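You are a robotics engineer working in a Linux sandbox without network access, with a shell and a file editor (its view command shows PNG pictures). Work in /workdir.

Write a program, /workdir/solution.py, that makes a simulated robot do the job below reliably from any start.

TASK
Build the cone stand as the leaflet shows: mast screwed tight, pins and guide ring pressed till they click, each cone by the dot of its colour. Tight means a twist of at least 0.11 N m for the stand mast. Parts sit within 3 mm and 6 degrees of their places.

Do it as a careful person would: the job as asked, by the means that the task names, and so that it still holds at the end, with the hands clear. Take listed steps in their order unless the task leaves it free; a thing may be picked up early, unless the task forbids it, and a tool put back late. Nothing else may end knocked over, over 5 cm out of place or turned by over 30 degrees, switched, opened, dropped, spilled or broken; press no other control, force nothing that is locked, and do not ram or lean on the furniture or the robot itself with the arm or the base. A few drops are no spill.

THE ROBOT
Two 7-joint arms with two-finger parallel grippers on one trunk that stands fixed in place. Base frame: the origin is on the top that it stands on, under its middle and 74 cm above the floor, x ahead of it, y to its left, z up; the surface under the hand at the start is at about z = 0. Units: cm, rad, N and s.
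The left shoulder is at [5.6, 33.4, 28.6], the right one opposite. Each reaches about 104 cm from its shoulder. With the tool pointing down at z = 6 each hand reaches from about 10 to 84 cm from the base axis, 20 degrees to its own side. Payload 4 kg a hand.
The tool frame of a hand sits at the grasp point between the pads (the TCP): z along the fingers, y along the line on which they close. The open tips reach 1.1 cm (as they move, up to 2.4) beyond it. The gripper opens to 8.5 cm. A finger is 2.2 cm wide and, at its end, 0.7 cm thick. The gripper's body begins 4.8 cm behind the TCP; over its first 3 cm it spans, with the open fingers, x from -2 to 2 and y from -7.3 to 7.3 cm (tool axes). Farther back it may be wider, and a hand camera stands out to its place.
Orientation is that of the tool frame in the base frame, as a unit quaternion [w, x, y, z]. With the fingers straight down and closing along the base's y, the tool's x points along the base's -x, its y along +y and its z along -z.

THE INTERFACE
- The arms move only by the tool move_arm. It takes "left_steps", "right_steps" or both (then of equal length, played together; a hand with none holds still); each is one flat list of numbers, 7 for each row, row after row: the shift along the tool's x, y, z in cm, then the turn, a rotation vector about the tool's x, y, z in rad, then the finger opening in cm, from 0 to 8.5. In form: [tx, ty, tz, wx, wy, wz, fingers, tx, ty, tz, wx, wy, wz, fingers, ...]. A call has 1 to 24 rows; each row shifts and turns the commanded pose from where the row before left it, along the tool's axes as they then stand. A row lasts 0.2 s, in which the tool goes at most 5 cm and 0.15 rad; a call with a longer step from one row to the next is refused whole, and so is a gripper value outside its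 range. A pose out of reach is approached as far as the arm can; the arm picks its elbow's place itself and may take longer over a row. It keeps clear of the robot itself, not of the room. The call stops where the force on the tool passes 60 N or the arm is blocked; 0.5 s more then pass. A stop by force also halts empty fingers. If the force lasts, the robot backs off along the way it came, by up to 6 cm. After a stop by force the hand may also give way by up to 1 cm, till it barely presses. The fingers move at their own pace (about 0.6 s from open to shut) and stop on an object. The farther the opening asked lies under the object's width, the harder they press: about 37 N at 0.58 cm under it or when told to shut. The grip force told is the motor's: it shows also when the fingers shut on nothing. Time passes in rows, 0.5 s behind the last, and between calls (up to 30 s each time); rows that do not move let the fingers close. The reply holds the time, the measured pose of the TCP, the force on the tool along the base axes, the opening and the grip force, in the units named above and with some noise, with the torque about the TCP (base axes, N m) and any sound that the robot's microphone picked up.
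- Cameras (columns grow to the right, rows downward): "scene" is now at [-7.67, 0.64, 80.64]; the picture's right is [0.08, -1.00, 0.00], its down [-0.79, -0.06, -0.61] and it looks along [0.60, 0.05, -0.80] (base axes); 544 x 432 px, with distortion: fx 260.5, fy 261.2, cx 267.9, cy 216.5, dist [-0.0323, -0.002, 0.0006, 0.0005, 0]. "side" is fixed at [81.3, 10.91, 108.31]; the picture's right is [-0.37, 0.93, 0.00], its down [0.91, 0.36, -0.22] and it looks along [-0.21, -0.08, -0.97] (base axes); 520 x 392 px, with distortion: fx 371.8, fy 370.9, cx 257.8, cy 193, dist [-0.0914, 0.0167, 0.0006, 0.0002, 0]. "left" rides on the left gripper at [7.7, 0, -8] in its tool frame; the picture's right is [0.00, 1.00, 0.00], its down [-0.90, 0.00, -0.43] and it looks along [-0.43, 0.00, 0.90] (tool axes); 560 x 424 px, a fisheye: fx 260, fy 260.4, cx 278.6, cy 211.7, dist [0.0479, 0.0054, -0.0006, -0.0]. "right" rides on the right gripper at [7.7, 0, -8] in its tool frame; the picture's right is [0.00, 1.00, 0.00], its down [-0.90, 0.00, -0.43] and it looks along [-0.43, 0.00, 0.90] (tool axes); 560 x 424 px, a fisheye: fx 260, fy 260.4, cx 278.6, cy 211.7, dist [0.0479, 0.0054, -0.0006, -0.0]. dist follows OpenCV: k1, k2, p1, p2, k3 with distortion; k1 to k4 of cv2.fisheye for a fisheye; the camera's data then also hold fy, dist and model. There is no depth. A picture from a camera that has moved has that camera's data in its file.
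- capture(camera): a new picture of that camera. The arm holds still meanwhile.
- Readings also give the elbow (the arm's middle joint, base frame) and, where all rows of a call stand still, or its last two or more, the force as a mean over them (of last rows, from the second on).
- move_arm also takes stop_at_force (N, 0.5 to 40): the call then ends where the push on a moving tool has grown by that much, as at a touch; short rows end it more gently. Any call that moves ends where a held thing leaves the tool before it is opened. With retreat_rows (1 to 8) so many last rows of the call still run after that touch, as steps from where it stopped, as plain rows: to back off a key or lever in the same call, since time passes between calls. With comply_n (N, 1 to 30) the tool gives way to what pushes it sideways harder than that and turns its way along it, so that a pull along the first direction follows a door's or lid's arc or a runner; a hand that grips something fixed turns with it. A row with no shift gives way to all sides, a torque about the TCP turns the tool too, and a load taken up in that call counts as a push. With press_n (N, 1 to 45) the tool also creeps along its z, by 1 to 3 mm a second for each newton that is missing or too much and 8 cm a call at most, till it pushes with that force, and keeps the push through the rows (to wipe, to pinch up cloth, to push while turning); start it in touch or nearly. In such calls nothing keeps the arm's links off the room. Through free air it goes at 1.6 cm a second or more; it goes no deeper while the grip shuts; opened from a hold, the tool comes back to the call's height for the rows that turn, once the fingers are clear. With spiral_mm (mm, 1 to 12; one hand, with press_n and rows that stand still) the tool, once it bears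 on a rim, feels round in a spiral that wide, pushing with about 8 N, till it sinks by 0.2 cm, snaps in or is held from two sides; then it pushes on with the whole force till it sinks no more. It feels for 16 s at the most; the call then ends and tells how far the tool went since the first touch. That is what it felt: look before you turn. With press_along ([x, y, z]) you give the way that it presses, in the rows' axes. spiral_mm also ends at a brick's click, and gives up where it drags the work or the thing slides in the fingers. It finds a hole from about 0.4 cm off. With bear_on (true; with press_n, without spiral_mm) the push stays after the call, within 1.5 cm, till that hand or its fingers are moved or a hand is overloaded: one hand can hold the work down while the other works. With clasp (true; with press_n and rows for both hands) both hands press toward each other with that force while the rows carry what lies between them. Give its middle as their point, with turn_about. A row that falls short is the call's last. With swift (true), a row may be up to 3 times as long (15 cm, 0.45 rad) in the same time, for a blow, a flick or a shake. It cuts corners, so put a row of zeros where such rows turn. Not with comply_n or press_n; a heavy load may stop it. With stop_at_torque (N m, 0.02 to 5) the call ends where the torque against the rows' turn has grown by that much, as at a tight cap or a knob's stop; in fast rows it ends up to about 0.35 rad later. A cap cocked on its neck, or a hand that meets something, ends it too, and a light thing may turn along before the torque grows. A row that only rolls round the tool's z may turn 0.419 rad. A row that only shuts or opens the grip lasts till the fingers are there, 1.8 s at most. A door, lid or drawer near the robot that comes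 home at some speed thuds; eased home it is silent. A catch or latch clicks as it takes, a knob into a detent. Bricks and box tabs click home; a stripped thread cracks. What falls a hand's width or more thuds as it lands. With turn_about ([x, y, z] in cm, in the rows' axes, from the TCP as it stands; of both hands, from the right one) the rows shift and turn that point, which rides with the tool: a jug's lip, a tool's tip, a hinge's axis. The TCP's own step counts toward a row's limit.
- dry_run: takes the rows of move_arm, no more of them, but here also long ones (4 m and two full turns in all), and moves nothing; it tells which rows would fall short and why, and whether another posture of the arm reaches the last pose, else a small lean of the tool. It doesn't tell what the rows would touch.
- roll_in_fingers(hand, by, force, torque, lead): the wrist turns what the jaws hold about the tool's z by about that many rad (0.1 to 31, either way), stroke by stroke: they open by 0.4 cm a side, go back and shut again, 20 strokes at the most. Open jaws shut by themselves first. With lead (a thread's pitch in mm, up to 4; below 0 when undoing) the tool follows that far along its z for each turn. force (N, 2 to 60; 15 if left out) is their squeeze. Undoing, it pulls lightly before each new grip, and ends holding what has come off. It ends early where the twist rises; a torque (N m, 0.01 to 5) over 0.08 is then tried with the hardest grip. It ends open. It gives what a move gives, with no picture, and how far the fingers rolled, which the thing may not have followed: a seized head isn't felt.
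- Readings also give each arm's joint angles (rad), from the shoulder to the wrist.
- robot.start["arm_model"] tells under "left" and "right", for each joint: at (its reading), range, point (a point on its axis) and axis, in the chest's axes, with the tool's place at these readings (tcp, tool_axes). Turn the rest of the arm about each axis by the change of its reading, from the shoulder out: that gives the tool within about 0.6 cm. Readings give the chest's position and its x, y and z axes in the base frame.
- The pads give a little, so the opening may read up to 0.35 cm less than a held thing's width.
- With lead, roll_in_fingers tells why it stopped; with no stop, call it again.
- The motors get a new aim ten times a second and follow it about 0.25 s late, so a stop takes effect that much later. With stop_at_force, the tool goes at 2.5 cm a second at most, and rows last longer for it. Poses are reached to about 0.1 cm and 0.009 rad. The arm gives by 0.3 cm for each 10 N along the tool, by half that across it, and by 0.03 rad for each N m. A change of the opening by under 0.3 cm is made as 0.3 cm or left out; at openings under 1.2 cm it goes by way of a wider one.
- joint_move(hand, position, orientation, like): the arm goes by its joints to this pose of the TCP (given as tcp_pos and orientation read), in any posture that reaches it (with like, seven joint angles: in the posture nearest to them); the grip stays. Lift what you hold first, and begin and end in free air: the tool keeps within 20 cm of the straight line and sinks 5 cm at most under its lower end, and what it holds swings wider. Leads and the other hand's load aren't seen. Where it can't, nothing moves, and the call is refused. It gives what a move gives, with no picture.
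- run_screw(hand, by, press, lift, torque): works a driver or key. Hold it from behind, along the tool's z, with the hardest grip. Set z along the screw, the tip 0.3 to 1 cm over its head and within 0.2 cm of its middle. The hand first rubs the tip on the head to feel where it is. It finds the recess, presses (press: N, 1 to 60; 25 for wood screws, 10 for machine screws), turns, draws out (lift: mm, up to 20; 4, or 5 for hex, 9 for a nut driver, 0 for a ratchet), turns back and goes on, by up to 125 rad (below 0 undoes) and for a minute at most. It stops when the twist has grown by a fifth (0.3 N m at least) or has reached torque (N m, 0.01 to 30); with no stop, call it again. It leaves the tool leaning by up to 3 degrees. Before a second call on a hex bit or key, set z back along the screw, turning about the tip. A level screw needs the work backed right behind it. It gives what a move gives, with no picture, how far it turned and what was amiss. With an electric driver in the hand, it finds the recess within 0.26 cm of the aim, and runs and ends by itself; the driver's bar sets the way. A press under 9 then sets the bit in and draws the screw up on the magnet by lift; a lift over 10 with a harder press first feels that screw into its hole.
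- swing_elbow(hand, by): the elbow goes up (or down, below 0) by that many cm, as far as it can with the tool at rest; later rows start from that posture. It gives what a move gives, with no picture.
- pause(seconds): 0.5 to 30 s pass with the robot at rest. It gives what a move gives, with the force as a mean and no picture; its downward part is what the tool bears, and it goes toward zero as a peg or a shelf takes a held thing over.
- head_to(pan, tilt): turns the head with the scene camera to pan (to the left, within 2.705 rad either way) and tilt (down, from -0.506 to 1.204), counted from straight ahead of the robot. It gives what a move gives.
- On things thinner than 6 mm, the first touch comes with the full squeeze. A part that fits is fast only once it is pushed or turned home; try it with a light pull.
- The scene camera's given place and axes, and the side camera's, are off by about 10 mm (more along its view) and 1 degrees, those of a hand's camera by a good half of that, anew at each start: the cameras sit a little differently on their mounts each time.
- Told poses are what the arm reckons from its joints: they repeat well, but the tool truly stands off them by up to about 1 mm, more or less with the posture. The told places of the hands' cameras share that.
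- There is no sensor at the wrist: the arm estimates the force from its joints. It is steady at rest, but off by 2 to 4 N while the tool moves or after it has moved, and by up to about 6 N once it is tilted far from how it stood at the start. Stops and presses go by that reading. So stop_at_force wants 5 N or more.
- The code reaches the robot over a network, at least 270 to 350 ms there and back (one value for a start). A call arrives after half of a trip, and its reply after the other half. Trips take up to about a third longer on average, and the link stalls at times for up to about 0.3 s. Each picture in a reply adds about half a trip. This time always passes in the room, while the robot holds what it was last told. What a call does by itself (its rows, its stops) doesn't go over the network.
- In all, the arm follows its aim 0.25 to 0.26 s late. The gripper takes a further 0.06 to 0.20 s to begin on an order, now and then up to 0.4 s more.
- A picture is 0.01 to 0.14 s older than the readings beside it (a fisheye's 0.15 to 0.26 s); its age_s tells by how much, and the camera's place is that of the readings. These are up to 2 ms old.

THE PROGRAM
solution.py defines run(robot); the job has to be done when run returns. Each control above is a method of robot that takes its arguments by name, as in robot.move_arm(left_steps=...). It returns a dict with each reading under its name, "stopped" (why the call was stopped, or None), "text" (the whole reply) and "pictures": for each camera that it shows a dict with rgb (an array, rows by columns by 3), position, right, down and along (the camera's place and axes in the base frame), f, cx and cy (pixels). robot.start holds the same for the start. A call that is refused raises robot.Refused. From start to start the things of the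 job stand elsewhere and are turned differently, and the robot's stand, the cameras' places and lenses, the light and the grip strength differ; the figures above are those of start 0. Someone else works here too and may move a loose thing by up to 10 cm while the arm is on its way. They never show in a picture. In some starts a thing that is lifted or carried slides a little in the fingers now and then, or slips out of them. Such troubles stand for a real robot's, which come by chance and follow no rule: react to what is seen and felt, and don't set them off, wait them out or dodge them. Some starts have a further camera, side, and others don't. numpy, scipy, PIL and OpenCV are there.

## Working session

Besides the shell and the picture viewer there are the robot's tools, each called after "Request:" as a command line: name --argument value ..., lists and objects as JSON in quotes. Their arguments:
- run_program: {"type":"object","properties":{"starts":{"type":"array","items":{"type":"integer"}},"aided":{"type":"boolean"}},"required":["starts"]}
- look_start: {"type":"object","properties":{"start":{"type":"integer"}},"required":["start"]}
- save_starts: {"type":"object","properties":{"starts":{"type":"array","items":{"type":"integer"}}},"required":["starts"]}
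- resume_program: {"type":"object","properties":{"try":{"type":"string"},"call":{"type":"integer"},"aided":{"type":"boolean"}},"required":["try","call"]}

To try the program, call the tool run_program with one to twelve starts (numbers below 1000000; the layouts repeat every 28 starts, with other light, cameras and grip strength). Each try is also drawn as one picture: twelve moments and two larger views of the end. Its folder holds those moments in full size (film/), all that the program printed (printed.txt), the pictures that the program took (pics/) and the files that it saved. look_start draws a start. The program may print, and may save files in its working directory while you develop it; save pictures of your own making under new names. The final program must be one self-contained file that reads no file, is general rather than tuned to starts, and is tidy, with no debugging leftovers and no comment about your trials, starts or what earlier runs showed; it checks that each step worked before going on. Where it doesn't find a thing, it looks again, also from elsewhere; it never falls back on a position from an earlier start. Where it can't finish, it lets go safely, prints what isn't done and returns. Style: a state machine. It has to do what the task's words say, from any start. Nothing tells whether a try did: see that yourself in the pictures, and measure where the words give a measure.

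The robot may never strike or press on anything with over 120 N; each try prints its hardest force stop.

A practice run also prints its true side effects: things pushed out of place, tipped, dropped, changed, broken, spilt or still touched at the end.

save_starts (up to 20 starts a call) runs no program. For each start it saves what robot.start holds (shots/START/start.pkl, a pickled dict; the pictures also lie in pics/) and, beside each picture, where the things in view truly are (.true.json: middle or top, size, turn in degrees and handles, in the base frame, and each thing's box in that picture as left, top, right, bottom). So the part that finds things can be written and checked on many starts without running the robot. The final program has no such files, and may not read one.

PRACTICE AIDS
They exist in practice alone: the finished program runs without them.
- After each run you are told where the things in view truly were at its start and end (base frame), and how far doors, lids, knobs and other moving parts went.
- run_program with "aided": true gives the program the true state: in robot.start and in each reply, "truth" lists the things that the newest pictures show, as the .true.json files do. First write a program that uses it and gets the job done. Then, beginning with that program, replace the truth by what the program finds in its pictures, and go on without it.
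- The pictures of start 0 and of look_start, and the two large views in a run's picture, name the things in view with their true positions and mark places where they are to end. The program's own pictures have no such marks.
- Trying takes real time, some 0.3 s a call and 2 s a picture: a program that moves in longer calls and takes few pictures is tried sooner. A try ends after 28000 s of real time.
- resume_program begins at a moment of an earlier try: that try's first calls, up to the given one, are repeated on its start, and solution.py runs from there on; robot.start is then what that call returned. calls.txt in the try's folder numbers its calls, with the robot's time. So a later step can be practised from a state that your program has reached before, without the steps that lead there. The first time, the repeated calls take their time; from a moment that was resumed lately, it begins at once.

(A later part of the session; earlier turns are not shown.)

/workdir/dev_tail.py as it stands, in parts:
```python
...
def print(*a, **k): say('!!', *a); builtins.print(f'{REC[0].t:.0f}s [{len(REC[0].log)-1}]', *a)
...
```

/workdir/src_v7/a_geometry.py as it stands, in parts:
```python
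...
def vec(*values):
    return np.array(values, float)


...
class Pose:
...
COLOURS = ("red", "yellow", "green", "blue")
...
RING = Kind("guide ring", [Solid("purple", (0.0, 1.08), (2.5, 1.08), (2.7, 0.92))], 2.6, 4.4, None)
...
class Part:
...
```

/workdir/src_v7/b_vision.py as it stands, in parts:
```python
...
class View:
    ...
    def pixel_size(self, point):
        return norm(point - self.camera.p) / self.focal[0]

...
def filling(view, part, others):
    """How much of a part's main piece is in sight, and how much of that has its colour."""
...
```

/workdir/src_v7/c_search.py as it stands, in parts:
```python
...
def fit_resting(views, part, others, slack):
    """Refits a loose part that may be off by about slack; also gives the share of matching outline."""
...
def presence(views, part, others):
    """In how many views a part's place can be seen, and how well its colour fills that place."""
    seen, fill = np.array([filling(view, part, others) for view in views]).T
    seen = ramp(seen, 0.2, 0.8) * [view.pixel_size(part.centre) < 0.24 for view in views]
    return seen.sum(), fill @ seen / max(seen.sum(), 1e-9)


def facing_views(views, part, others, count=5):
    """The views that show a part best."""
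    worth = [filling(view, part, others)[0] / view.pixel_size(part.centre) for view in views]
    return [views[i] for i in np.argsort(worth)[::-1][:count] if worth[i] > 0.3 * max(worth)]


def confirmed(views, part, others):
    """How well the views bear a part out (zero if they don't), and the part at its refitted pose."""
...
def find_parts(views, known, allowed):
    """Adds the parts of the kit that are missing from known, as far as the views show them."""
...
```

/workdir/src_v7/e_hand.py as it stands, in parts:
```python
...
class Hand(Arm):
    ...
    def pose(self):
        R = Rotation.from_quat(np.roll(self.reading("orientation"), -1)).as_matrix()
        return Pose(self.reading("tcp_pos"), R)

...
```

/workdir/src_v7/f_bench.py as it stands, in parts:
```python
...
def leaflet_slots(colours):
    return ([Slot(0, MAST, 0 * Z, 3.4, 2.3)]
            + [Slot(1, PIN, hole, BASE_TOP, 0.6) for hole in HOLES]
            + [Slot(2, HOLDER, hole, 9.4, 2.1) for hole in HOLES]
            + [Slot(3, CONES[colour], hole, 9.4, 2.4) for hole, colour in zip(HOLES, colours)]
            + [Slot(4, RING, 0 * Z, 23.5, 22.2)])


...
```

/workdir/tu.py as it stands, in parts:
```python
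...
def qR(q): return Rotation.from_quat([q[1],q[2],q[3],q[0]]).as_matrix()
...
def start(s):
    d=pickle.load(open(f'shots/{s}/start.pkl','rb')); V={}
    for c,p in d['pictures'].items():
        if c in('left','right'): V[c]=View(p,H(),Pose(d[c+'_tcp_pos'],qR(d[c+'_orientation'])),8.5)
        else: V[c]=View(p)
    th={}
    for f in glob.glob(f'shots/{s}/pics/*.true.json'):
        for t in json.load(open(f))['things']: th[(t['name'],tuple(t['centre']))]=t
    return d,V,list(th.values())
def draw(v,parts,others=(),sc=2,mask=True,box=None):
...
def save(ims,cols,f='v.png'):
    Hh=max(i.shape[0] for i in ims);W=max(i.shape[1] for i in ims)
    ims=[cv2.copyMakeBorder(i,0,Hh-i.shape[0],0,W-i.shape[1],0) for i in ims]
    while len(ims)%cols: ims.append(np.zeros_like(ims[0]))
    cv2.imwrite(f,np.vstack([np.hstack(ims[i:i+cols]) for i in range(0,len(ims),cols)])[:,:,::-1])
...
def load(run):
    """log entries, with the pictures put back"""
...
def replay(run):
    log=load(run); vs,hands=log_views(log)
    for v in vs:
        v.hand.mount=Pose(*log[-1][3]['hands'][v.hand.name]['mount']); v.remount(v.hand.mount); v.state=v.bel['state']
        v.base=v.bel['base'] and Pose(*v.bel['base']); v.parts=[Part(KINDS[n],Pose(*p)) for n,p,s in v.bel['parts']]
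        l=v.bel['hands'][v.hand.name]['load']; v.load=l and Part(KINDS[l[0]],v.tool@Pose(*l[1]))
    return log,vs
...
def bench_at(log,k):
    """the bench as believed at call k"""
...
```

```bash
cd /workdir; export OMP_NUM_THREADS=1 OPENBLAS_NUM_THREADS=1; grep -n "" runs/026_start138/dev.txt | sed -n '/\[83[0-9]\]/,$p' | cut -c1-260 | head -70
cat > t64.py <<'E'
from tu import *
run=sys.argv[1]; a,b=map(int,sys.argv[2:4])
log=pickle.load(open(f'runs/{run}/log.pkl','rb'))
for k in range(a,b+1):
    name,kw,r,bel=log[k]
    if isinstance(r,str): print(k,name,r[:100],[np.round(v[:7],2).tolist() for kk,v in kw.items() if 'steps' in kk]); continue
    if name in('capture','dry_run','pause'): 
        print(k,bel['state'],name); continue
    for h in('left','right'):
        if h+'_steps' in kw or kw.get('hand')==h:
            print(k,bel['state'],name,h,len(kw.get(h+'_steps',[]))//7,r['time_s'],r[h+'_tcp_pos'],'ax',qR(r[h+'_orientation'])[:,2].round(2),'el',r[h+'_elbow'],'F',r[h+'_contact_force'],r[h+'_joint angles'],r.get('stopped') or '',r.get('heard') or '')
E
python t64.py 026_start138 848 858; python t64.py 026_start138 908 926
```

```text
848 survey dry_run
849 survey move_arm right 24 1737.0 [48.87, -1.67, 24.53] ax [ 0.  0. -1.] el [28.3, -24.28, 63.19] F [0.0, -1.1, 1.3] [0.398, 0.609, -0.421, 1.264, 0.244, 1.314, 1.548]  
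850 survey move_arm right 1 1738.1 [48.87, -1.66, 24.44] ax [ 0.  0. -1.] el [28.3, -24.28, 63.19] F [0.0, -0.7, 2.5] [0.398, 0.611, -0.421, 1.265, 0.244, 1.311, 1.546]  
851 survey pause
852 survey capture
853 approach dry_run
854 approach move_arm right 24 1749.7 [33.64, -35.03, 11.95] ax [ 0.06  0.26 -0.96] el [17.61, -36.51, 68.89] F [0.4, -1.9, 19.0] [-0.251, 0.288, 0.159, 2.33, -0.536, 0.651, 0.403]  
855 move_arm REFUSED row 1 steps farther than a row can; nothing moved [[0.01, 1.83, 1.73, -0.08, -0.18, 0.1, 4.4]]
856 recover move_arm right 11 1753.1 [34.14, -36.07, 15.29] ax [-0.14  0.26 -0.95] el [19.41, -35.49, 68.4] F [0.4, 0.3, 1.5] [-0.14, 0.326, 0.25, 2.101, -0.33, 0.983, 0.192]  
857 survey dry_run
858 survey move_arm right 5 1755.3 [32.13, -51.01, 22.62] ax [-0.24  0.16 -0.96] el [19.3, -38.11, 68.22] F [0.0, 1.2, 0.4] [-0.326, 0.34, 0.372, 1.787, -0.096, 1.333, 0.337]  
908 survey move_arm left 6 1815.8 [32.16, 50.92, 22.6] ax [-0.24 -0.17 -0.95] el [15.18, 44.49, 67.98] F [-0.6, 2.5, -0.2] [-0.859, 0.363, -0.342, 1.763, 0.096, 1.339, 0.089]  
909 survey pause
910 survey capture
911 approach dry_run
912 approach move_arm left 22 1826.6 [32.02, -36.94, 8.71] ax [ 0.38 -0.34 -0.86] el [18.6, 0.2, 51.81] F [-0.1, 1.7, -1.3] [1.218, 0.991, -0.25, 1.161, 0.824, 0.702, -0.442]  
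913 approach pause
914 approach capture
915 grasp move_arm left 1 1829.7 [32.01, -37.04, 8.74] ax [ 0.38 -0.33 -0.86] el [18.5, 0.09, 51.7] F [-0.9, 1.6, -1.4] [1.222, 0.993, -0.248, 1.152, 0.82, 0.71, -0.447]  
916 grasp move_arm left 7 1832.0 [32.11, -36.91, 5.46] ax [ 0.39 -0.33 -0.86] el [18.41, -0.99, 50.09] F [1.1, 0.5, -1.0] [1.237, 1.035, -0.211, 1.171, 0.845, 0.649, -0.494]  
917 grasp move_arm left 1 1833.1 [31.98, -37.03, 5.24] ax [ 0.38 -0.33 -0.86] el [18.31, -1.09, 49.99] F [1.4, 1.1, -1.1] [1.239, 1.04, -0.209, 1.168, 0.845, 0.649, -0.496]  
918 grasp move_arm left 1 1834.1 [32.11, -37.03, 5.29] ax [ 0.38 -0.33 -0.86] el [18.41, -1.09, 49.99] F [1.1, 1.2, -1.2] [1.237, 1.04, -0.211, 1.166, 0.843, 0.648, -0.494]  
919 grasp move_arm left 1 1835.2 [32.1, -37.02, 5.26] ax [ 0.38 -0.33 -0.86] el [18.41, -1.09, 49.99] F [1.2, 1.1, -1.1] [1.237, 1.04, -0.211, 1.166, 0.843, 0.648, -0.494]  
920 grasp move_arm left 2 1836.8 [32.01, -37.06, 5.33] ax [ 0.39 -0.33 -0.86] el [18.29, -1.1, 50.0] F [0.6, 0.9, 0.8] [1.241, 1.04, -0.211, 1.164, 0.843, 0.654, -0.49]  
921 grasp move_arm left 3 1838.4 [32.0, -36.98, 8.79] ax [ 0.39 -0.33 -0.86] el [18.4, 0.09, 51.7] F [-0.7, 1.3, -1.1] [1.225, 0.993, -0.243, 1.15, 0.812, 0.714, -0.438]  
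922 carry dry_run
923 carry move_arm left 20 1844.1 [55.46, 2.03, 28.88] ax [ 0.03 -0.48 -0.88] el [33.31, 39.58, 59.98] F [2.1, 0.7, -1.1] [-0.206, 0.742, -1.049, 1.311, 0.272, 1.072, 0.822]  thud
924 examine pause
925 examine capture
926 recover move_arm left 6 1848.1 [55.41, 2.0, 31.41] ax [ 0.03 -0.48 -0.88] el [32.6, 39.2, 60.59] F [0.1, 0.7, -1.1] [-0.197, 0.721, -1.056, 1.255, 0.257, 1.136, 0.82]  
```

```bash
cd /workdir; export OMP_NUM_THREADS=1 OPENBLAS_NUM_THREADS=1; tail -60 runs/026_start138/dev.txt | cut -c1-230; ls runs/026_start138/film; cat t26.py
```

```text
      fit base_in mast x1 share 0.09 moved [0.06, 0.04, -0.0] [0.0, 0.0, 0.0] ERR [-21.5, -1.92, -0.0] tilt 0/0
      fit base_in mast x1 share 0.06 moved [0.17, 0.06, 0.0] [0.0, -0.0, 0.0] ERR [-21.39, -1.91, 0.0] tilt 0/0
      fit base_in mast x1 share 0.00 moved [0.0, 0.0, 0.0] [0.0, 0.0, 0.0] ERR [-21.56, -1.96, -0.0] tilt 0/0
      fit base_in mast x1 share 0.08 moved [0.11, -0.15, 0.0] [-0.0, -0.0, 0.0] ERR [-21.45, -2.11, 0.0] tilt 0/0
      fit base_in mast x1 share 0.03 moved [-0.13, -0.12, 0.0] [-0.0, 0.0, 0.0] ERR [-21.69, -2.08, 0.0] tilt 0/0
      fit base_in mast x1 share 0.09 moved [0.06, 0.04, -0.0] [0.0, 0.0, 0.0] ERR [-21.5, -1.92, -0.0] tilt 0/0
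      fit base_in mast x1 share 0.06 moved [0.17, 0.06, 0.0] [0.0, -0.0, 0.0] ERR [-21.39, -1.91, 0.0] tilt 0/0
      fit base_in mast x1 share 0.00 moved [0.0, 0.0, 0.0] [0.0, 0.0, 0.0] ERR [-21.56, -1.96, -0.0] tilt 0/0
  2079s [1031] cpu 14.7 relocate base [55.3, 1.9, 0.0] 3.4 leaflet [16.8, 5.4, 0.0] 86
!! relocate: the base is not to be seen
  2085s [1032] cpu  0.0 recover 
      fit base_in mast x1 share 0.08 moved [0.03, -0.05, 0.0] [-0.0, -0.0, -0.0] ERR [-21.53, -2.02, 0.0] tilt 0/0
      fit base_in mast x1 share 0.04 moved [-0.03, -0.0, -0.0] [0.0, -0.0, -0.0] ERR [-21.59, -1.96, -0.0] tilt 0/0
      fit base_in mast x1 share 0.08 moved [0.03, -0.05, 0.0] [-0.0, -0.0, -0.0] ERR [-21.53, -2.02, 0.0] tilt 0/0
      fit base_in mast x1 share 0.04 moved [-0.03, -0.0, -0.0] [0.0, -0.0, -0.0] ERR [-21.59, -1.96, -0.0] tilt 0/0
      fit base_in mast x1 share 0.11 moved [0.08, -0.04, -0.0] [0.0, 0.0, -0.0] ERR [-21.48, -2.0, -0.0] tilt 0/0
      fit base_in mast x1 share 0.10 moved [-0.05, 0.05, 0.0] [0.0, 0.0, -0.0] ERR [-21.61, -2.08, 0.0] tilt 0/0
      fit base_in mast x1 share 0.04 moved [-0.02, -0.05, 0.0] [-0.0, 0.0, 0.0] ERR [-21.58, -2.18, 0.0] tilt 0/0
      fit base_in mast x1 share 0.09 moved [0.09, -0.02, -0.0] [0.0, 0.0, -0.0] ERR [-21.47, -2.14, -0.0] tilt 0/0
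      fit base_in mast x1 share 0.09 moved [-0.02, -0.03, 0.0] [-0.0, 0.0, 0.0] ERR [-21.58, -2.16, 0.0] tilt 0/0
      fit base_in mast x1 share 0.10 moved [-0.05, 0.05, 0.0] [0.0, 0.0, -0.0] ERR [-21.61, -2.08, 0.0] tilt 0/0
      fit base_in mast x1 share 0.04 moved [-0.02, -0.05, 0.0] [-0.0, 0.0, 0.0] ERR [-21.58, -2.18, 0.0] tilt 0/0
      fit base_in mast x1 share 0.09 moved [0.09, -0.02, -0.0] [0.0, 0.0, -0.0] ERR [-21.47, -2.14, -0.0] tilt 0/0
      fit base_in mast x1 share 0.09 moved [-0.02, -0.03, 0.0] [-0.0, 0.0, 0.0] ERR [-21.58, -2.16, 0.0] tilt 0/0
      fit base_in mast x1 share 0.00 moved [0.0, 0.0, 0.0] [0.0, 0.0, 0.0] ERR [-21.56, -2.13, -0.0] tilt 0/0
      fit base_in mast x1 share 0.08 moved [0.03, -0.05, 0.0] [-0.0, -0.0, -0.0] ERR [-21.53, -2.02, 0.0] tilt 0/0
      fit base_in mast x1 share 0.03 moved [-0.03, 0.0, -0.0] [0.0, -0.0, -0.0] ERR [-21.59, -1.96, -0.0] tilt 0/0
      fit base_in mast x1 share 0.11 moved [0.08, -0.04, -0.0] [0.0, 0.0, -0.0] ERR [-21.48, -2.01, -0.0] tilt 0/0
      fit base_in mast x1 share 0.10 moved [0.17, 0.06, 0.0] [0.0, -0.0, 0.0] ERR [-21.39, -1.91, 0.0] tilt 0/0
      fit base_in mast x1 share 0.00 moved [0.0, 0.0, 0.0] [0.0, 0.0, 0.0] ERR [-21.56, -1.96, -0.0] tilt 0/0
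  2135s [1057] cpu 15.5 relocate base [55.3, 1.9, 0.0] 3.4 leaflet [16.8, 5.4, 0.0] 86
!! relocate: the base is not to be seen
  2141s [1058] cpu  0.0 recover 
      fit base_in mast x1 share 0.07 moved [0.06, -0.09, 0.0] [-0.0, -0.0, -0.0] ERR [-21.5, -2.0, 0.0] tilt 0/0
      fit base_in mast x1 share 0.05 moved [0.12, -0.06, -0.0] [0.0, 0.0, -0.0] ERR [-21.44, -1.97, -0.0] tilt 0/0
      fit base_in mast x1 share 0.07 moved [0.06, -0.09, 0.0] [-0.0, -0.0, -0.0] ERR [-21.5, -2.0, 0.0] tilt 0/0
      fit base_in mast x1 share 0.05 moved [0.12, -0.06, -0.0] [0.0, 0.0, -0.0] ERR [-21.44, -1.97, -0.0] tilt 0/0
      fit base_in mast x1 share 0.09 moved [0.28, 0.01, -0.0] [-0.0, 0.0, -0.0] ERR [-21.28, -1.91, -0.0] tilt 0/0
      fit base_in mast x1 share 0.05 moved [0.16, -0.22, 0.0] [-0.0, -0.0, -0.0] ERR [-21.4, -2.18, 0.0] tilt 0/0
      fit base_in mast x1 share 0.06 moved [0.03, -0.15, -0.0] [0.0, 0.0, -0.0] ERR [-21.53, -2.11, -0.0] tilt 0/0
      fit base_in mast x1 share 0.09 moved [0.06, 0.01, -0.0] [0.0, 0.0, -0.0] ERR [-21.5, -1.95, -0.0] tilt 0/0
      fit base_in mast x1 share 0.08 moved [0.2, 0.07, 0.0] [0.0, -0.0, 0.0] ERR [-21.36, -1.9, 0.0] tilt 0/0
      fit base_in mast x1 share 0.05 moved [0.16, -0.22, 0.0] [-0.0, -0.0, -0.0] ERR [-21.4, -2.18, 0.0] tilt 0/0
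      fit base_in mast x1 share 0.06 moved [0.03, -0.15, -0.0] [0.0, 0.0, -0.0] ERR [-21.53, -2.11, -0.0] tilt 0/0
      fit base_in mast x1 share 0.09 moved [0.06, 0.01, -0.0] [0.0, 0.0, -0.0] ERR [-21.5, -1.95, -0.0] tilt 0/0
      fit base_in mast x1 share 0.08 moved [0.2, 0.07, 0.0] [0.0, -0.0, 0.0] ERR [-21.36, -1.9, 0.0] tilt 0/0
      fit base_in mast x1 share 0.00 moved [0.0, 0.0, 0.0] [0.0, 0.0, 0.0] ERR [-21.56, -1.96, -0.0] tilt 0/0
      fit base_in mast x1 share 0.05 moved [0.16, -0.22, 0.0] [-0.0, -0.0, -0.0] ERR [-21.4, -2.18, 0.0] tilt 0/0
      fit base_in mast x1 share 0.06 moved [0.03, -0.15, -0.0] [0.0, 0.0, -0.0] ERR [-21.53, -2.11, -0.0] tilt 0/0
      fit base_in mast x1 share 0.09 moved [0.06, 0.01, -0.0] [0.0, 0.0, -0.0] ERR [-21.5, -1.95, -0.0] tilt 0/0
      fit base_in mast x1 share 0.08 moved [0.2, 0.07, 0.0] [0.0, -0.0, 0.0] ERR [-21.36, -1.9, 0.0] tilt 0/0
      fit base_in mast x1 share 0.00 moved [0.0, 0.0, 0.0] [0.0, 0.0, 0.0] ERR [-21.56, -1.96, -0.0] tilt 0/0
      fit base_in mast x1 share 0.00 moved [0.0, 0.0, 0.0] [0.0, 0.0, 0.0] ERR [-21.56, -1.96, -0.0] tilt 0/0
  2184s [1082] cpu 14.6 relocate base [55.3, 1.9, 0.0] 3.4 leaflet [16.8, 5.4, 0.0] 86
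!! relocate: the base is not to be seen
  2193s [1084] cpu  0.0 put_down 
!! give_up: the guide ring can't be put down in this grasp
      [1088]  {'stop_at_force': 8} touch  
!! Not done: guide ring
  2222s [1092] cpu  0.1 give_up 
00_0s.png
01_47s.png
02_95s.png
03_177s.png
04_281s.png
05_520s.png
06_757s.png
07_932s.png
08_1149s.png
09_1501s.png
10_1845s.png
11_2222s.png
from tu import *
run=sys.argv[1]; ks=list(map(int,sys.argv[2:]))
log,vs=replay(run); ims=[]
for v in vs:
    if v.k in ks:
        loads=[Part(KINDS[h['load'][0]],Pose(*h['tool'])@Pose(*h['load'][1])) for h in v.bel['hands'].values() if h['load']]
        near=[p for p in v.parts if norm((p.centre-v.base.p)[:2])<13 or not loads]
        ims.append(draw(v,loads+near,sc=1.5 if 0 else 2,mask=False)[100:750,200:920])
save(ims,2)
```

```bash
cd /workdir; export OMP_NUM_THREADS=1 OPENBLAS_NUM_THREADS=1; grep -v "  fit base_in" runs/026_start138/dev.txt | sed -n '/DROP ring/,$p' | cut -c1-250 | head -50
cat > t65.py <<'E'
from tu import *
run=sys.argv[1]; ks=list(map(int,sys.argv[2:]))
log=load(run); ims=[]
for k in ks:
    e=log[k]; im=e[2]['pictures'][e[1]['camera']]['rgb'].copy(); cv2.putText(im,f'{k} {e[1]["camera"]}',(5,20),0,0.7,(255,0,0),2); ims.append(im)
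save(ims,min(3,len(ims)))
E
python - <<'E'
import pickle
log=pickle.load(open('runs/026_start138/log.pkl','rb'))
print([(k,e[1]['camera'],e[3]['state']) for k,e in enumerate(log) if e[0]=='capture' and 800<k<945])
E
```

```text
!! DROP ring at [55.31, 1.84, 27.45]
      [828]   dropped on purpose  at [0.02, -0.01, 24.31] ax [-0.005, 0.001] F [0.4, 2.2, 2.0] op 0.0
  1696s [828] cpu  0.0 align 
!! align: the guide ring has left the fingers
  1696s [828] cpu  0.0 recover 
  1740s [852] cpu  3.9 survey 14: guid [29.7, -42.9, 1.6]
  1740s [852] cpu  0.1 choose guide ring at [29.7, -42.89, 1.63] right cost 1.6 lean 21 -> [55.3, 1.9, 22.2]
REFUSED move_arm row 1 steps farther than a row can; nothing moved
  1750s [855] cpu  0.1 approach [29.7, -42.89, 1.63]
!! approach: move_arm was refused: row 1 steps farther than a row can; nothing moved
  1753s [856] cpu  0.0 recover 
  1817s [910] cpu  4.3 survey 14: guid [32.5, -37.0, 3.7]
  1817s [910] cpu  0.1 choose guide ring at [32.54, -36.97, 3.66] left cost 2.3 lean 29 -> [55.3, 1.9, 22.2]
      fit_resting guide ring x1 share 0.80  moved [0.08, -0.0, 0.0] [0.0, 0.0, 0.2] ERR [0.13, 0.03, 0.07] tilt 20/21 was ERR [0.04, 0.03, 0.06] 
  1828s [914] cpu  0.1 approach [32.63, -36.97, 3.67]
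  1838s [921] cpu  0.0 grasp op 2.2 in hand [-1.32, 0.01, 2.83] axis [0.477, -0.002, -0.879] base [55.3, 1.9, 0.0] 3.4
      [923]    thud 
  1844s [923] cpu  0.4 carry 
  1845s [925] cpu  0.2 examine op 2.17 in hand [-1.32, 0.01, 2.83] axis [0.477, -0.002, -0.879] base [55.3, 1.9, 0.0] 3.4
!! examine: the base is not where it was
  1848s [926] cpu  0.0 recover 
  1898s [951] cpu 16.3 relocate base [55.3, 1.9, 0.0] 3.4 leaflet [16.8, 5.4, 0.0] 86
!! relocate: the base is not to be seen
  1905s [952] cpu  0.0 recover 
  1964s [978] cpu 18.1 relocate base [55.3, 1.9, 0.0] 3.4 leaflet [16.8, 5.4, 0.0] 86
!! relocate: the base is not to be seen
  1971s [979] cpu  0.0 recover 
  2023s [1005] cpu 16.0 relocate base [55.3, 1.9, 0.0] 3.4 leaflet [16.8, 5.4, 0.0] 86
!! relocate: the base is not to be seen
  2030s [1006] cpu  0.0 recover 
  2079s [1031] cpu 14.7 relocate base [55.3, 1.9, 0.0] 3.4 leaflet [16.8, 5.4, 0.0] 86
!! relocate: the base is not to be seen
  2085s [1032] cpu  0.0 recover 
  2135s [1057] cpu 15.5 relocate base [55.3, 1.9, 0.0] 3.4 leaflet [16.8, 5.4, 0.0] 86
!! relocate: the base is not to be seen
  2141s [1058] cpu  0.0 recover 
  2184s [1082] cpu 14.6 relocate base [55.3, 1.9, 0.0] 3.4 leaflet [16.8, 5.4, 0.0] 86
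!! relocate: the base is not to be seen
  2193s [1084] cpu  0.0 put_down 
!! give_up: the guide ring can't be put down in this grasp
      [1088]  {'stop_at_force': 8} touch  
!! Not done: guide ring
  2222s [1092] cpu  0.1 give_up 
[(804, 'right', 'settle'), (810, 'right', 'verify'), (816, 'left', 'approach'), (827, 'left', 'examine'), (832, 'left', 'survey'), (839, 'right', 'survey'), (845, 'left', 'survey'), (852, 'right', 'survey'), (860, 'right', 'survey'), (864, 'right', 'survey'), (868, 'right', 'survey'), (872, 'right', 'survey'), (876, 'right', 'survey'), (880, 'right', 'survey'), (886, 'left', 'survey'), (890, 'left', 'survey'), (894, 'left', 'survey'), (898, 'left', 'survey'), (902, 'left', 'survey'), (906, 'left', 'survey'), (910, 'left', 'survey'), (914, 'left', 'approach'), (925, 'left', 'examine'), (930, 'left', 'relocate'), (934, 'right', 'relocate'), (938, 'right', 'relocate'), (943, 'right', 'relocate')]
```

```bash
cd /workdir; export OMP_NUM_THREADS=1 OPENBLAS_NUM_THREADS=1; python t65.py 026_start138 852 860 868 890 914 925; python - <<'E'
import pickle
log=pickle.load(open('runs/026_start138/log.pkl','rb'))
for k,e in enumerate(log):
    if e[0]=='capture' and 800<k<945:
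        t=e[2].get('truth'); t=t if isinstance(t,list) else t.get('things',[])
        print(k,e[3]['state'],[(x['name'][:10],x['centre']) for x in t if 'base' in x['name'] or 'guide' in x['name']])
E
```

```text
804 settle [('cone stand', [55.3, 1.8, 1.7]), ('guide ring', [49.1, 24.2, 1.8])]
810 verify [('cone stand', [55.3, 1.8, 1.7]), ('guide ring', [49.1, 24.2, 1.8])]
816 approach [('cone stand', [55.3, 1.8, 1.7]), ('guide ring', [49.1, 24.2, 1.8])]
827 examine [('cone stand', [55.3, 1.8, 1.7]), ('guide ring', [55.3, 1.7, 27.1])]
832 survey [('cone stand', [55.3, 1.8, 1.7]), ('guide ring', [55.3, 1.7, 23.7])]
839 survey [('cone stand', [55.3, 1.8, 1.7]), ('guide ring', [55.3, 1.7, 23.7])]
845 survey [('cone stand', [55.3, 1.8, 1.7]), ('guide ring', [55.3, 1.7, 23.7])]
852 survey [('cone stand', [55.3, 1.8, 1.7]), ('guide ring', [55.3, 1.7, 23.7])]
860 survey [('cone stand', [48.6, -28.0, 9.1]), ('guide ring', [32.5, -37.0, 3.6])]
864 survey [('cone stand', [48.6, -28.0, 9.1]), ('guide ring', [32.5, -37.0, 3.6])]
868 survey [('cone stand', [48.6, -28.0, 9.1]), ('guide ring', [32.5, -37.0, 3.6])]
872 survey [('cone stand', [48.6, -28.0, 9.1]), ('guide ring', [32.5, -37.0, 3.6])]
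876 survey [('cone stand', [48.6, -28.0, 9.1]), ('guide ring', [32.5, -37.0, 3.6])]
880 survey [('cone stand', [48.6, -28.0, 9.1]), ('guide ring', [32.5, -37.0, 3.6])]
886 survey [('cone stand', [48.6, -28.0, 9.1]), ('guide ring', [32.5, -37.0, 3.6])]
890 survey [('cone stand', [48.6, -28.0, 9.1]), ('guide ring', [32.5, -37.0, 3.6])]
894 survey [('cone stand', [48.6, -28.0, 9.1]), ('guide ring', [32.5, -37.0, 3.6])]
898 survey [('cone stand', [48.6, -28.0, 9.1]), ('guide ring', [32.5, -37.0, 3.6])]
902 survey [('cone stand', [48.6, -28.0, 9.1]), ('guide ring', [32.5, -37.0, 3.6])]
906 survey [('cone stand', [48.6, -28.0, 9.1]), ('guide ring', [32.5, -37.0, 3.6])]
910 survey [('cone stand', [48.6, -28.0, 9.1]), ('guide ring', [32.5, -37.0, 3.6])]
914 approach [('cone stand', [48.6, -28.0, 9.1]), ('guide ring', [32.5, -37.0, 3.6])]
925 examine [('cone stand', [63.8, -8.4, 1.7]), ('guide ring', [55.4, 2.0, 27.0])]
930 relocate [('cone stand', [63.8, -8.4, 1.7]), ('guide ring', [55.4, 2.1, 29.5])]
934 relocate [('cone stand', [63.8, -8.4, 1.7]), ('guide ring', [55.4, 2.1, 29.5])]
938 relocate [('cone stand', [63.8, -8.4, 1.7]), ('guide ring', [55.4, 2.1, 29.5])]
943 relocate [('cone stand', [63.8, -8.4, 1.7]), ('guide ring', [55.4, 2.1, 29.5])]
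```

View /workdir/v.png

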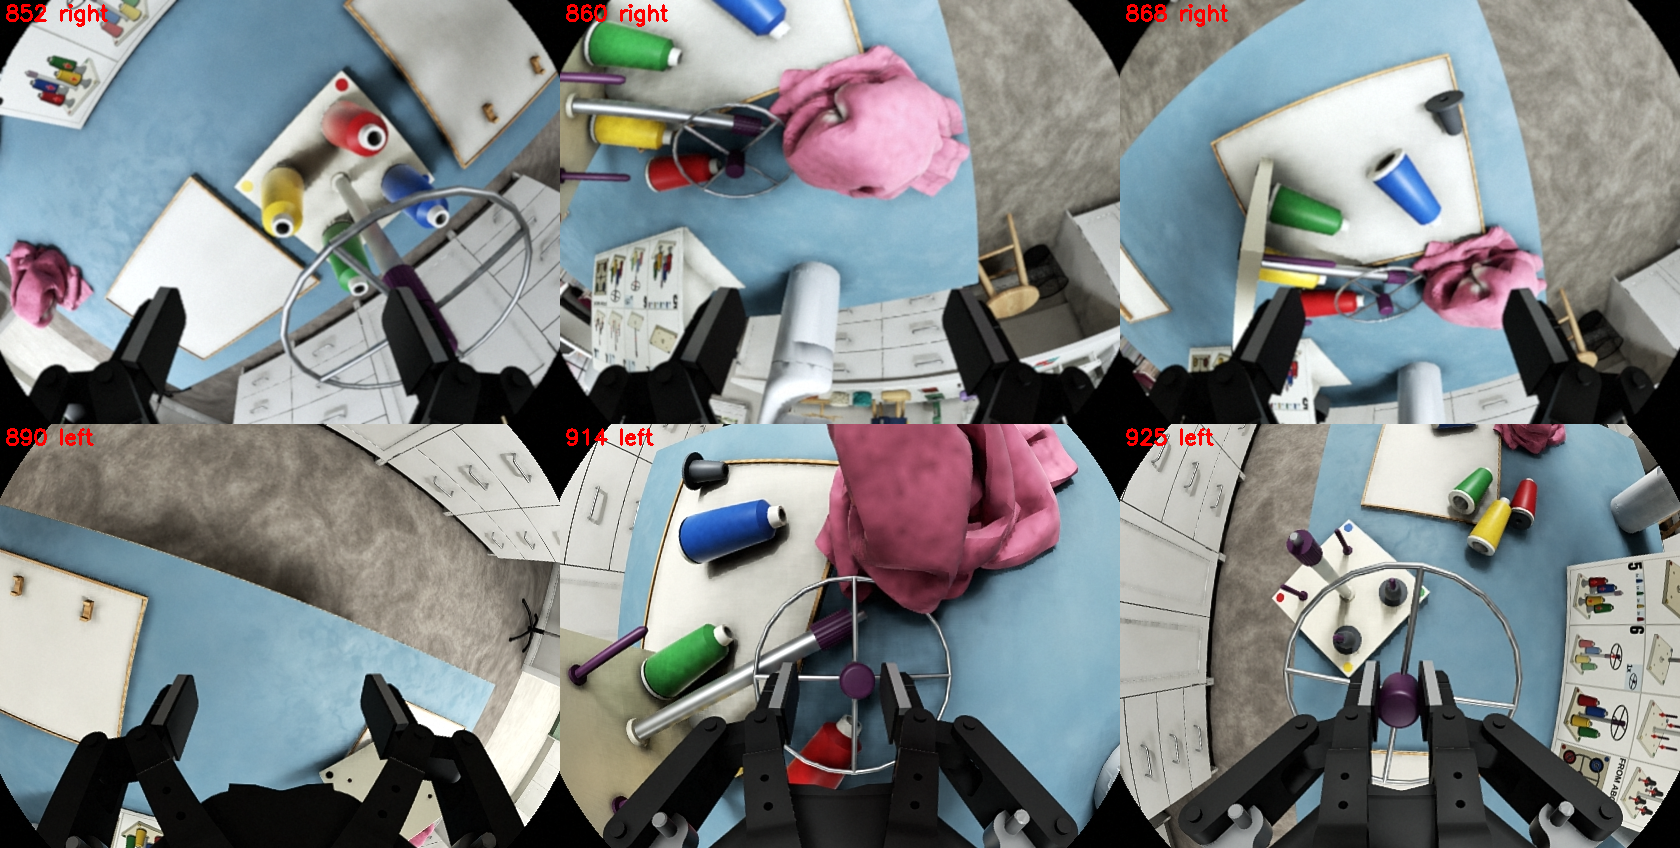

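```bash
cd /workdir; export OMP_NUM_THREADS=1 OPENBLAS_NUM_THREADS=1; cat > t66.py <<'E'
from tu import *
log,vs=replay('026_start138'); vs=[v for v in vs if 828<v.k<853]
b=bench_at(log,852); slot=leaflet_slots(COLOURS)[-1]
p=Part(RING,slot.pose(b.base))
for v in vs: print(v.k, filling(v,p,b.parts), v.pixel_size(p.centre), v.tool.p.round(1))
print(presence(vs,p,b.parts)); q,pp=confirmed(vs,p,b.parts); print(q,pp.centre, fit_resting(facing_views(vs,p,b.parts),p,b.parts,0.5)[1])
g=Part(RING,Pose(vec(29.7,-42.89,0.3)))
parts=find_parts(vs,b.parts,b.beside_leaflet); g=parts[-1]; print(g.centre, confirmed(vs,g,b.parts)[0], presence(vs,g,b.parts), [(filling(v,g,b.parts),round(float(v.pixel_size(g.centre)),2)) for v in vs], fit_resting(facing_views(vs,g,b.parts),g,b.parts,0.5)[1])
save([draw(v,[p,g],b.parts,sc=1.5 if 0 else 2,mask=False)[::1,::1] for v in vs],2)
im=cv2.imread('v.png'); cv2.imwrite('v.png',cv2.resize(im,None,fx=0.7,fy=0.7,interpolation=cv2.INTER_AREA))
E
python t66.py; sed -n 150,298p src/a_geometry.py
```

```text
832 (np.float64(0.0), 0.0) 0.060352371152246 [49.   5.4 24.4]
839 (np.float64(0.0), 0.0) 0.061392396442392215 [60.1 -4.8 24.5]
845 (np.float64(0.0), 0.0) 0.06690241649173172 [59.8  8.4 24.6]
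852 (np.float64(0.0), 0.0) 0.054449328651230144 [48.9 -1.6 24.5]
(np.float64(0.0), np.float64(0.0))
        for h, r in zip(self.h, self.r):
            out = heading(angles(int(np.clip(2 * np.pi * r / spacing, 12, 64))))
            rows.append((r * out + h * Z, np.cross(Z, out), out))
        for h0, h1, r0, r1 in zip(self.h, self.h[1:], self.r, self.r[1:]):
            slope = (r1 - r0) / (h1 - h0)
            cosine = (r0 + slope * (eye[2] - h0)) / (norm(eye[:2]) + 1e-9)
            if h1 - h0 > 0.25 and abs(cosine) < 1:
                h = np.linspace(h0, h1, int(np.clip((h1 - h0) / spacing, 1, 30)) + 2)[1:-1, None]
                for side in (-1, 1):
                    out = heading(bearing(eye) + side * np.arccos(cosine)) + 0 * h
                    rows.append(((r0 + slope * (h - h0)) * out + h * Z, Z + slope * out, out))
        points, tangents, outward = (np.vstack(column) for column in zip(*rows))
        keep = ~self.crossed(eye, points, beyond=True, skin=0.015)
        return points[keep], tangents[keep], outward[keep]


class Kind:
    """A sort of part: its pieces (the first is the one searched for) and how it is held."""

    def __init__(self, name, solids, grip_height, opening, lying):
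        self.name, self.solids = name, solids
        self.grip_height = grip_height      # where the middle of the pads goes
        self.grip_width = self.width(grip_height)
        self.opening = opening              # of the fingers on their way to it
        self.lying = lying                  # on its side: height of the origin, rise of the axis
        self.length = max(solid.h[-1] for solid in solids)
        self.rims = vec(*[(0, side * self.radius(h), h) for h in np.linspace(0.02, 0.98, 12) * self.length
                          for side in (-1, 1)])
        self.skin = np.vstack([solid.skin for solid in solids])
        self.balls = np.array([ball for h in np.arange(0.28, self.length, 0.7) for ball in self.balls_at(h)])

    def radius(self, h):
        return np.max([solid.radius(h) for solid in self.solids], 0)

    def width(self, height):
        """What the fingers close to with the middle of the pads at this height."""
        return 2 * self.radius(height + np.linspace(-1.5, 1.5, 7)).max()

    def balls_at(self, h):
        """Balls (x, y, z, radius) that fill the part at this height."""
        radius = max(self.radius(h), self.radius(h + 0.4))
        size = min(radius, max(0.7, min(h, self.length - h) + 0.4))
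        if size > radius - 0.45:
            return [(0, 0, min(h, self.length + 0.3 - radius), radius)]
        return [(*((radius - size) * out + h * Z), size) for out in heading(angles(8))]


def cone_kind(colour):
    thread = Solid(colour, (0.3, 2.33), (8.45, 1.74), (9.0, 1.0))
    core = Solid("steel", (9.0, 0.93), (9.99, 0.87))
    bore = Solid("shade", (9.99, 0.59), (10.0, 0.59))
    foot = Solid(None, (0.0, 2.42), (0.3, 2.42))
    return Kind(colour + " cone", [thread, core, bore, foot], 8.3, 6.2, (2.42, -0.07))


COLOURS = ("red", "yellow", "green", "blue")
MAST = Kind("mast", [Solid("purple", (16.9, 1.1), (19.9, 1.1)),
                     Solid("steel", (0.0, 0.8), (16.9, 0.8)),
                     Solid("steel", (19.9, 0.4), (21.2, 0.4))], 18.2, 4.6, (0.8, 0.018))
PIN = Kind("pin", [Solid("purple", (0.0, 0.22), (0.12, 0.33), (1.2, 0.33), (1.201, 0.8), (1.5, 0.8),
                         (1.501, 0.4), (8.5, 0.4), (8.8, 0.22))], 3.85, 2.6, (0.87, -0.056))
HOLDER = Kind("holder", [Solid("dark", (0.3, 1.32), (4.05, 0.95), (4.2, 0.82)),
                         Solid("steel", (0.0, 2.2), (0.3, 2.2))], 3.7, 4.4, (2.1, -0.32))
RING = Kind("guide ring", [Solid("purple", (0.0, 1.08), (2.5, 1.08), (2.7, 0.92))], 2.6, 4.4, None)
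CONES = {colour: cone_kind(colour) for colour in COLOURS}
TAPERED = (HOLDER, *CONES.values())         # these may tip in the fingers
KIT = {MAST: 1, PIN: 4, HOLDER: 4, **{cone: 1 for cone in CONES.values()}, RING: 1}

RING_RADIUS, WIRE_RADIUS = 7.05, 0.2
HOOP, SPOKES = heading(angles(48)), np.repeat(heading(angles(4)), 8, 0)
WIRES = WIRE_RADIUS * Z + np.vstack([RING_RADIUS * HOOP, SPOKES * np.tile(np.linspace(2, 6.3, 8), 4)[:, None]])
RING.rims = WIRES[1::2]
RING.skin = np.vstack([RING.skin, WIRES])
RING.balls = np.vstack([RING.balls, np.c_[RING.rims, np.full(len(RING.rims), 0.4)]])

BASE_HALF, BASE_TOP = 9.0, 1.8
CORNERS = vec([1, 1, 0], [-1, 1, 0], [-1, -1, 0], [1, -1, 0])
HOLES, HOLE_RADIUS = 5.0 * CORNERS + BASE_TOP * Z, 0.38
DOTS, DOT_RADIUS = 7.9 * CORNERS + BASE_TOP * Z, 0.74
TRAY_FLOOR, PIN_IN_RACK, CRADLE_AXIS = 0.45, 0.8, 2.1

# The leaflet's stand is a wedge; its sheet leans back from the front edge.
LEAFLET = vec(*[(x, y, z) for x in (-21, 21) for y, z in ((-9.65, 0), (5.2, 26.5), (9.65, 0))])


class Part:
    def __init__(self, kind, pose):
        self.kind, self.pose = kind, pose
        self.slot = None                    # set once it is built in

    @property
    def centre(self):
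        return self.pose.at(self.kind.length / 2)

    @property
    def balls(self):
        return np.c_[self.pose.apply(self.kind.balls[:, :3]), self.kind.balls[:, 3]]

    @property
    def top(self):
        return self.pose.apply(self.kind.skin)[:, 2].max()

    @property
    def bottom(self):
        return self.pose.apply(self.kind.skin)[:, 2].min()

    @property
    def upright(self):
        return self.pose.tilt < 0.5


# ---------------------------------------------------------------------------- the gripper

CAMERA_MOUNT = Pose((7.687, 0.0, -7.995), np.array([[0.0, -0.9026, -0.4305],
                                                    [1.0, 0.0, 0.0],
                                                    [0.0, -0.4305, 0.9026]]))
PAD_LENGTH = 3.75


def tip_reach(opening):
    """How far the fingertips stand beyond the TCP."""
    return 1.05 + 5.5 * (np.sqrt(1 - ((opening / 2 - 0.49) / 5.7) ** 2) - 0.751)


def gripper_hulls(opening):
    """Convex pieces of the gripper that its own camera sees, as corners in the tool frame."""
    y, tip = opening / 2, tip_reach(opening)
    sections = [(1.2, [(y - 0.05, tip + 0.1), (y + 0.8, tip + 0.1), (y + 1.55, tip - 0.6),
                       (y + 1.55, tip - 4.2), (y - 0.05, tip - 4.2)]),
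                (1.45, [(y + 0.6, tip - 3.5), (y + 3.0, tip - 3.7), (7.2, -6.0), (6.4, -8.8),
                        (y + 1.0, tip - 5.0)]),
                (2.05, [(y + 0.05, tip - 4.0), (y + 1.6, tip - 4.0), (2.2, -7.5), (0.5, -7.0)]),
                (2.05, [(0.0, -4.6), (2.2, -4.5), (4.4, -8.0), (0.0, -8.0)])]
    return [vec(*[(x, side * a, b) for a, b in section for x in (-half, half)])
            for half, section in sections for side in (-1, 1)]


def gripper_balls(opening):
    """Balls (x, y, z, radius) that fill the gripper, its camera and the wrist, in the tool frame."""
    y, tip, outer = opening / 2, tip_reach(opening), 4.9 + 0.1 * opening
    side = [(x, y + 0.42, tip - 0.48, 0.48) for x in (-0.68, 0, 0.68)]
    side += [(x, y + 0.72, tip - back, 0.78) for x in (-0.4, 0.4) for back in (1.4, 2.4, 3.4)]
    side += [(0, y + 1.7, tip - 4.9, 1.6), (0, (y + 1.7 + outer) / 2, tip / 2 - 5.5, 1.7),
             (0, outer, -6.2, 1.7), (0, 4.2, -8.2, 2.0), (0, 2.0, -7.6, 2.3),
             (6.5, 3.0, -15.3, 1.9), (4.0, 3.2, -15.3, 1.8)]
    middle = [(0, 0, -6.9, 2.2), (-3.9, 0, -9, 2.0), (-3.9, 0, -11, 2.0), (8.3, 0, -9.7, 2.1),
              (5.5, 0, -11, 1.8), (6.5, 0, -15.3, 1.9), (0, 0, -27, 5.3), (0, 0, -31, 6.0)]
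    middle += [(0, 0, -back, 3.95) for back in (11.5, 14, 17, 20, 23)]
    return np.vstack([side, np.array(side) * [1, -1, 1, 1], middle])Traceback (most recent call last):
  File "/workdir/t66.py", line 6, in <module>
    print(presence(vs,p,b.parts)); q,pp=confirmed(vs,p,b.parts); print(q,pp.centre, fit_resting(facing_views(vs,p,b.parts),p,b.parts,0.5)[1])
                                                                                    ~~~~~~~~~~~^^^^^^^^^^^^^^^^^^^^^^^^^^^^^^^^^^^^^^^^^^
  File "/workdir/sol.py", line 788, in fit_resting
    part, share = max((fit_part(views, kind, plumb.turned(veer * Z, pivot), others, spread) for veer in veers),
                  ~~~^^^^^^^^^^^^^^^^^^^^^^^^^^^^^^^^^^^^^^^^^^^^^^^^^^^^^^^^^^^^^^^^^^^^^^^^^^^^^^^^^^^^^^^^^^
                      key=lambda fit: fit[1])
                      ^^^^^^^^^^^^^^^^^^^^^^^
  File "/workdir/sol.py", line 788, in <genexpr>
    part, share = max((fit_part(views, kind, plumb.turned(veer * Z, pivot), others, spread) for veer in veers),
                       ~~~~~~~~^^^^^^^^^^^^^^^^^^^^^^^^^^^^^^^^^^^^^^^^^^^^^^^^^^^^^^^^^^^^
  File "/workdir/sol.py", line 674, in fit_part
    rows, offsets, weights = np.vstack(rows), np.concatenate(offsets), np.concatenate(weights)
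                             ~~~~~~~~~^^^^^^
    return _nx.concatenate(arrs, 0, dtype=dtype, casting=casting)
           ~~~~~~~~~~~~~~~^^^^^^^^^^^^^^^^^^^^^^^^^^^^^^^^^^^^^^^
ValueError: need at least one array to concatenate
```

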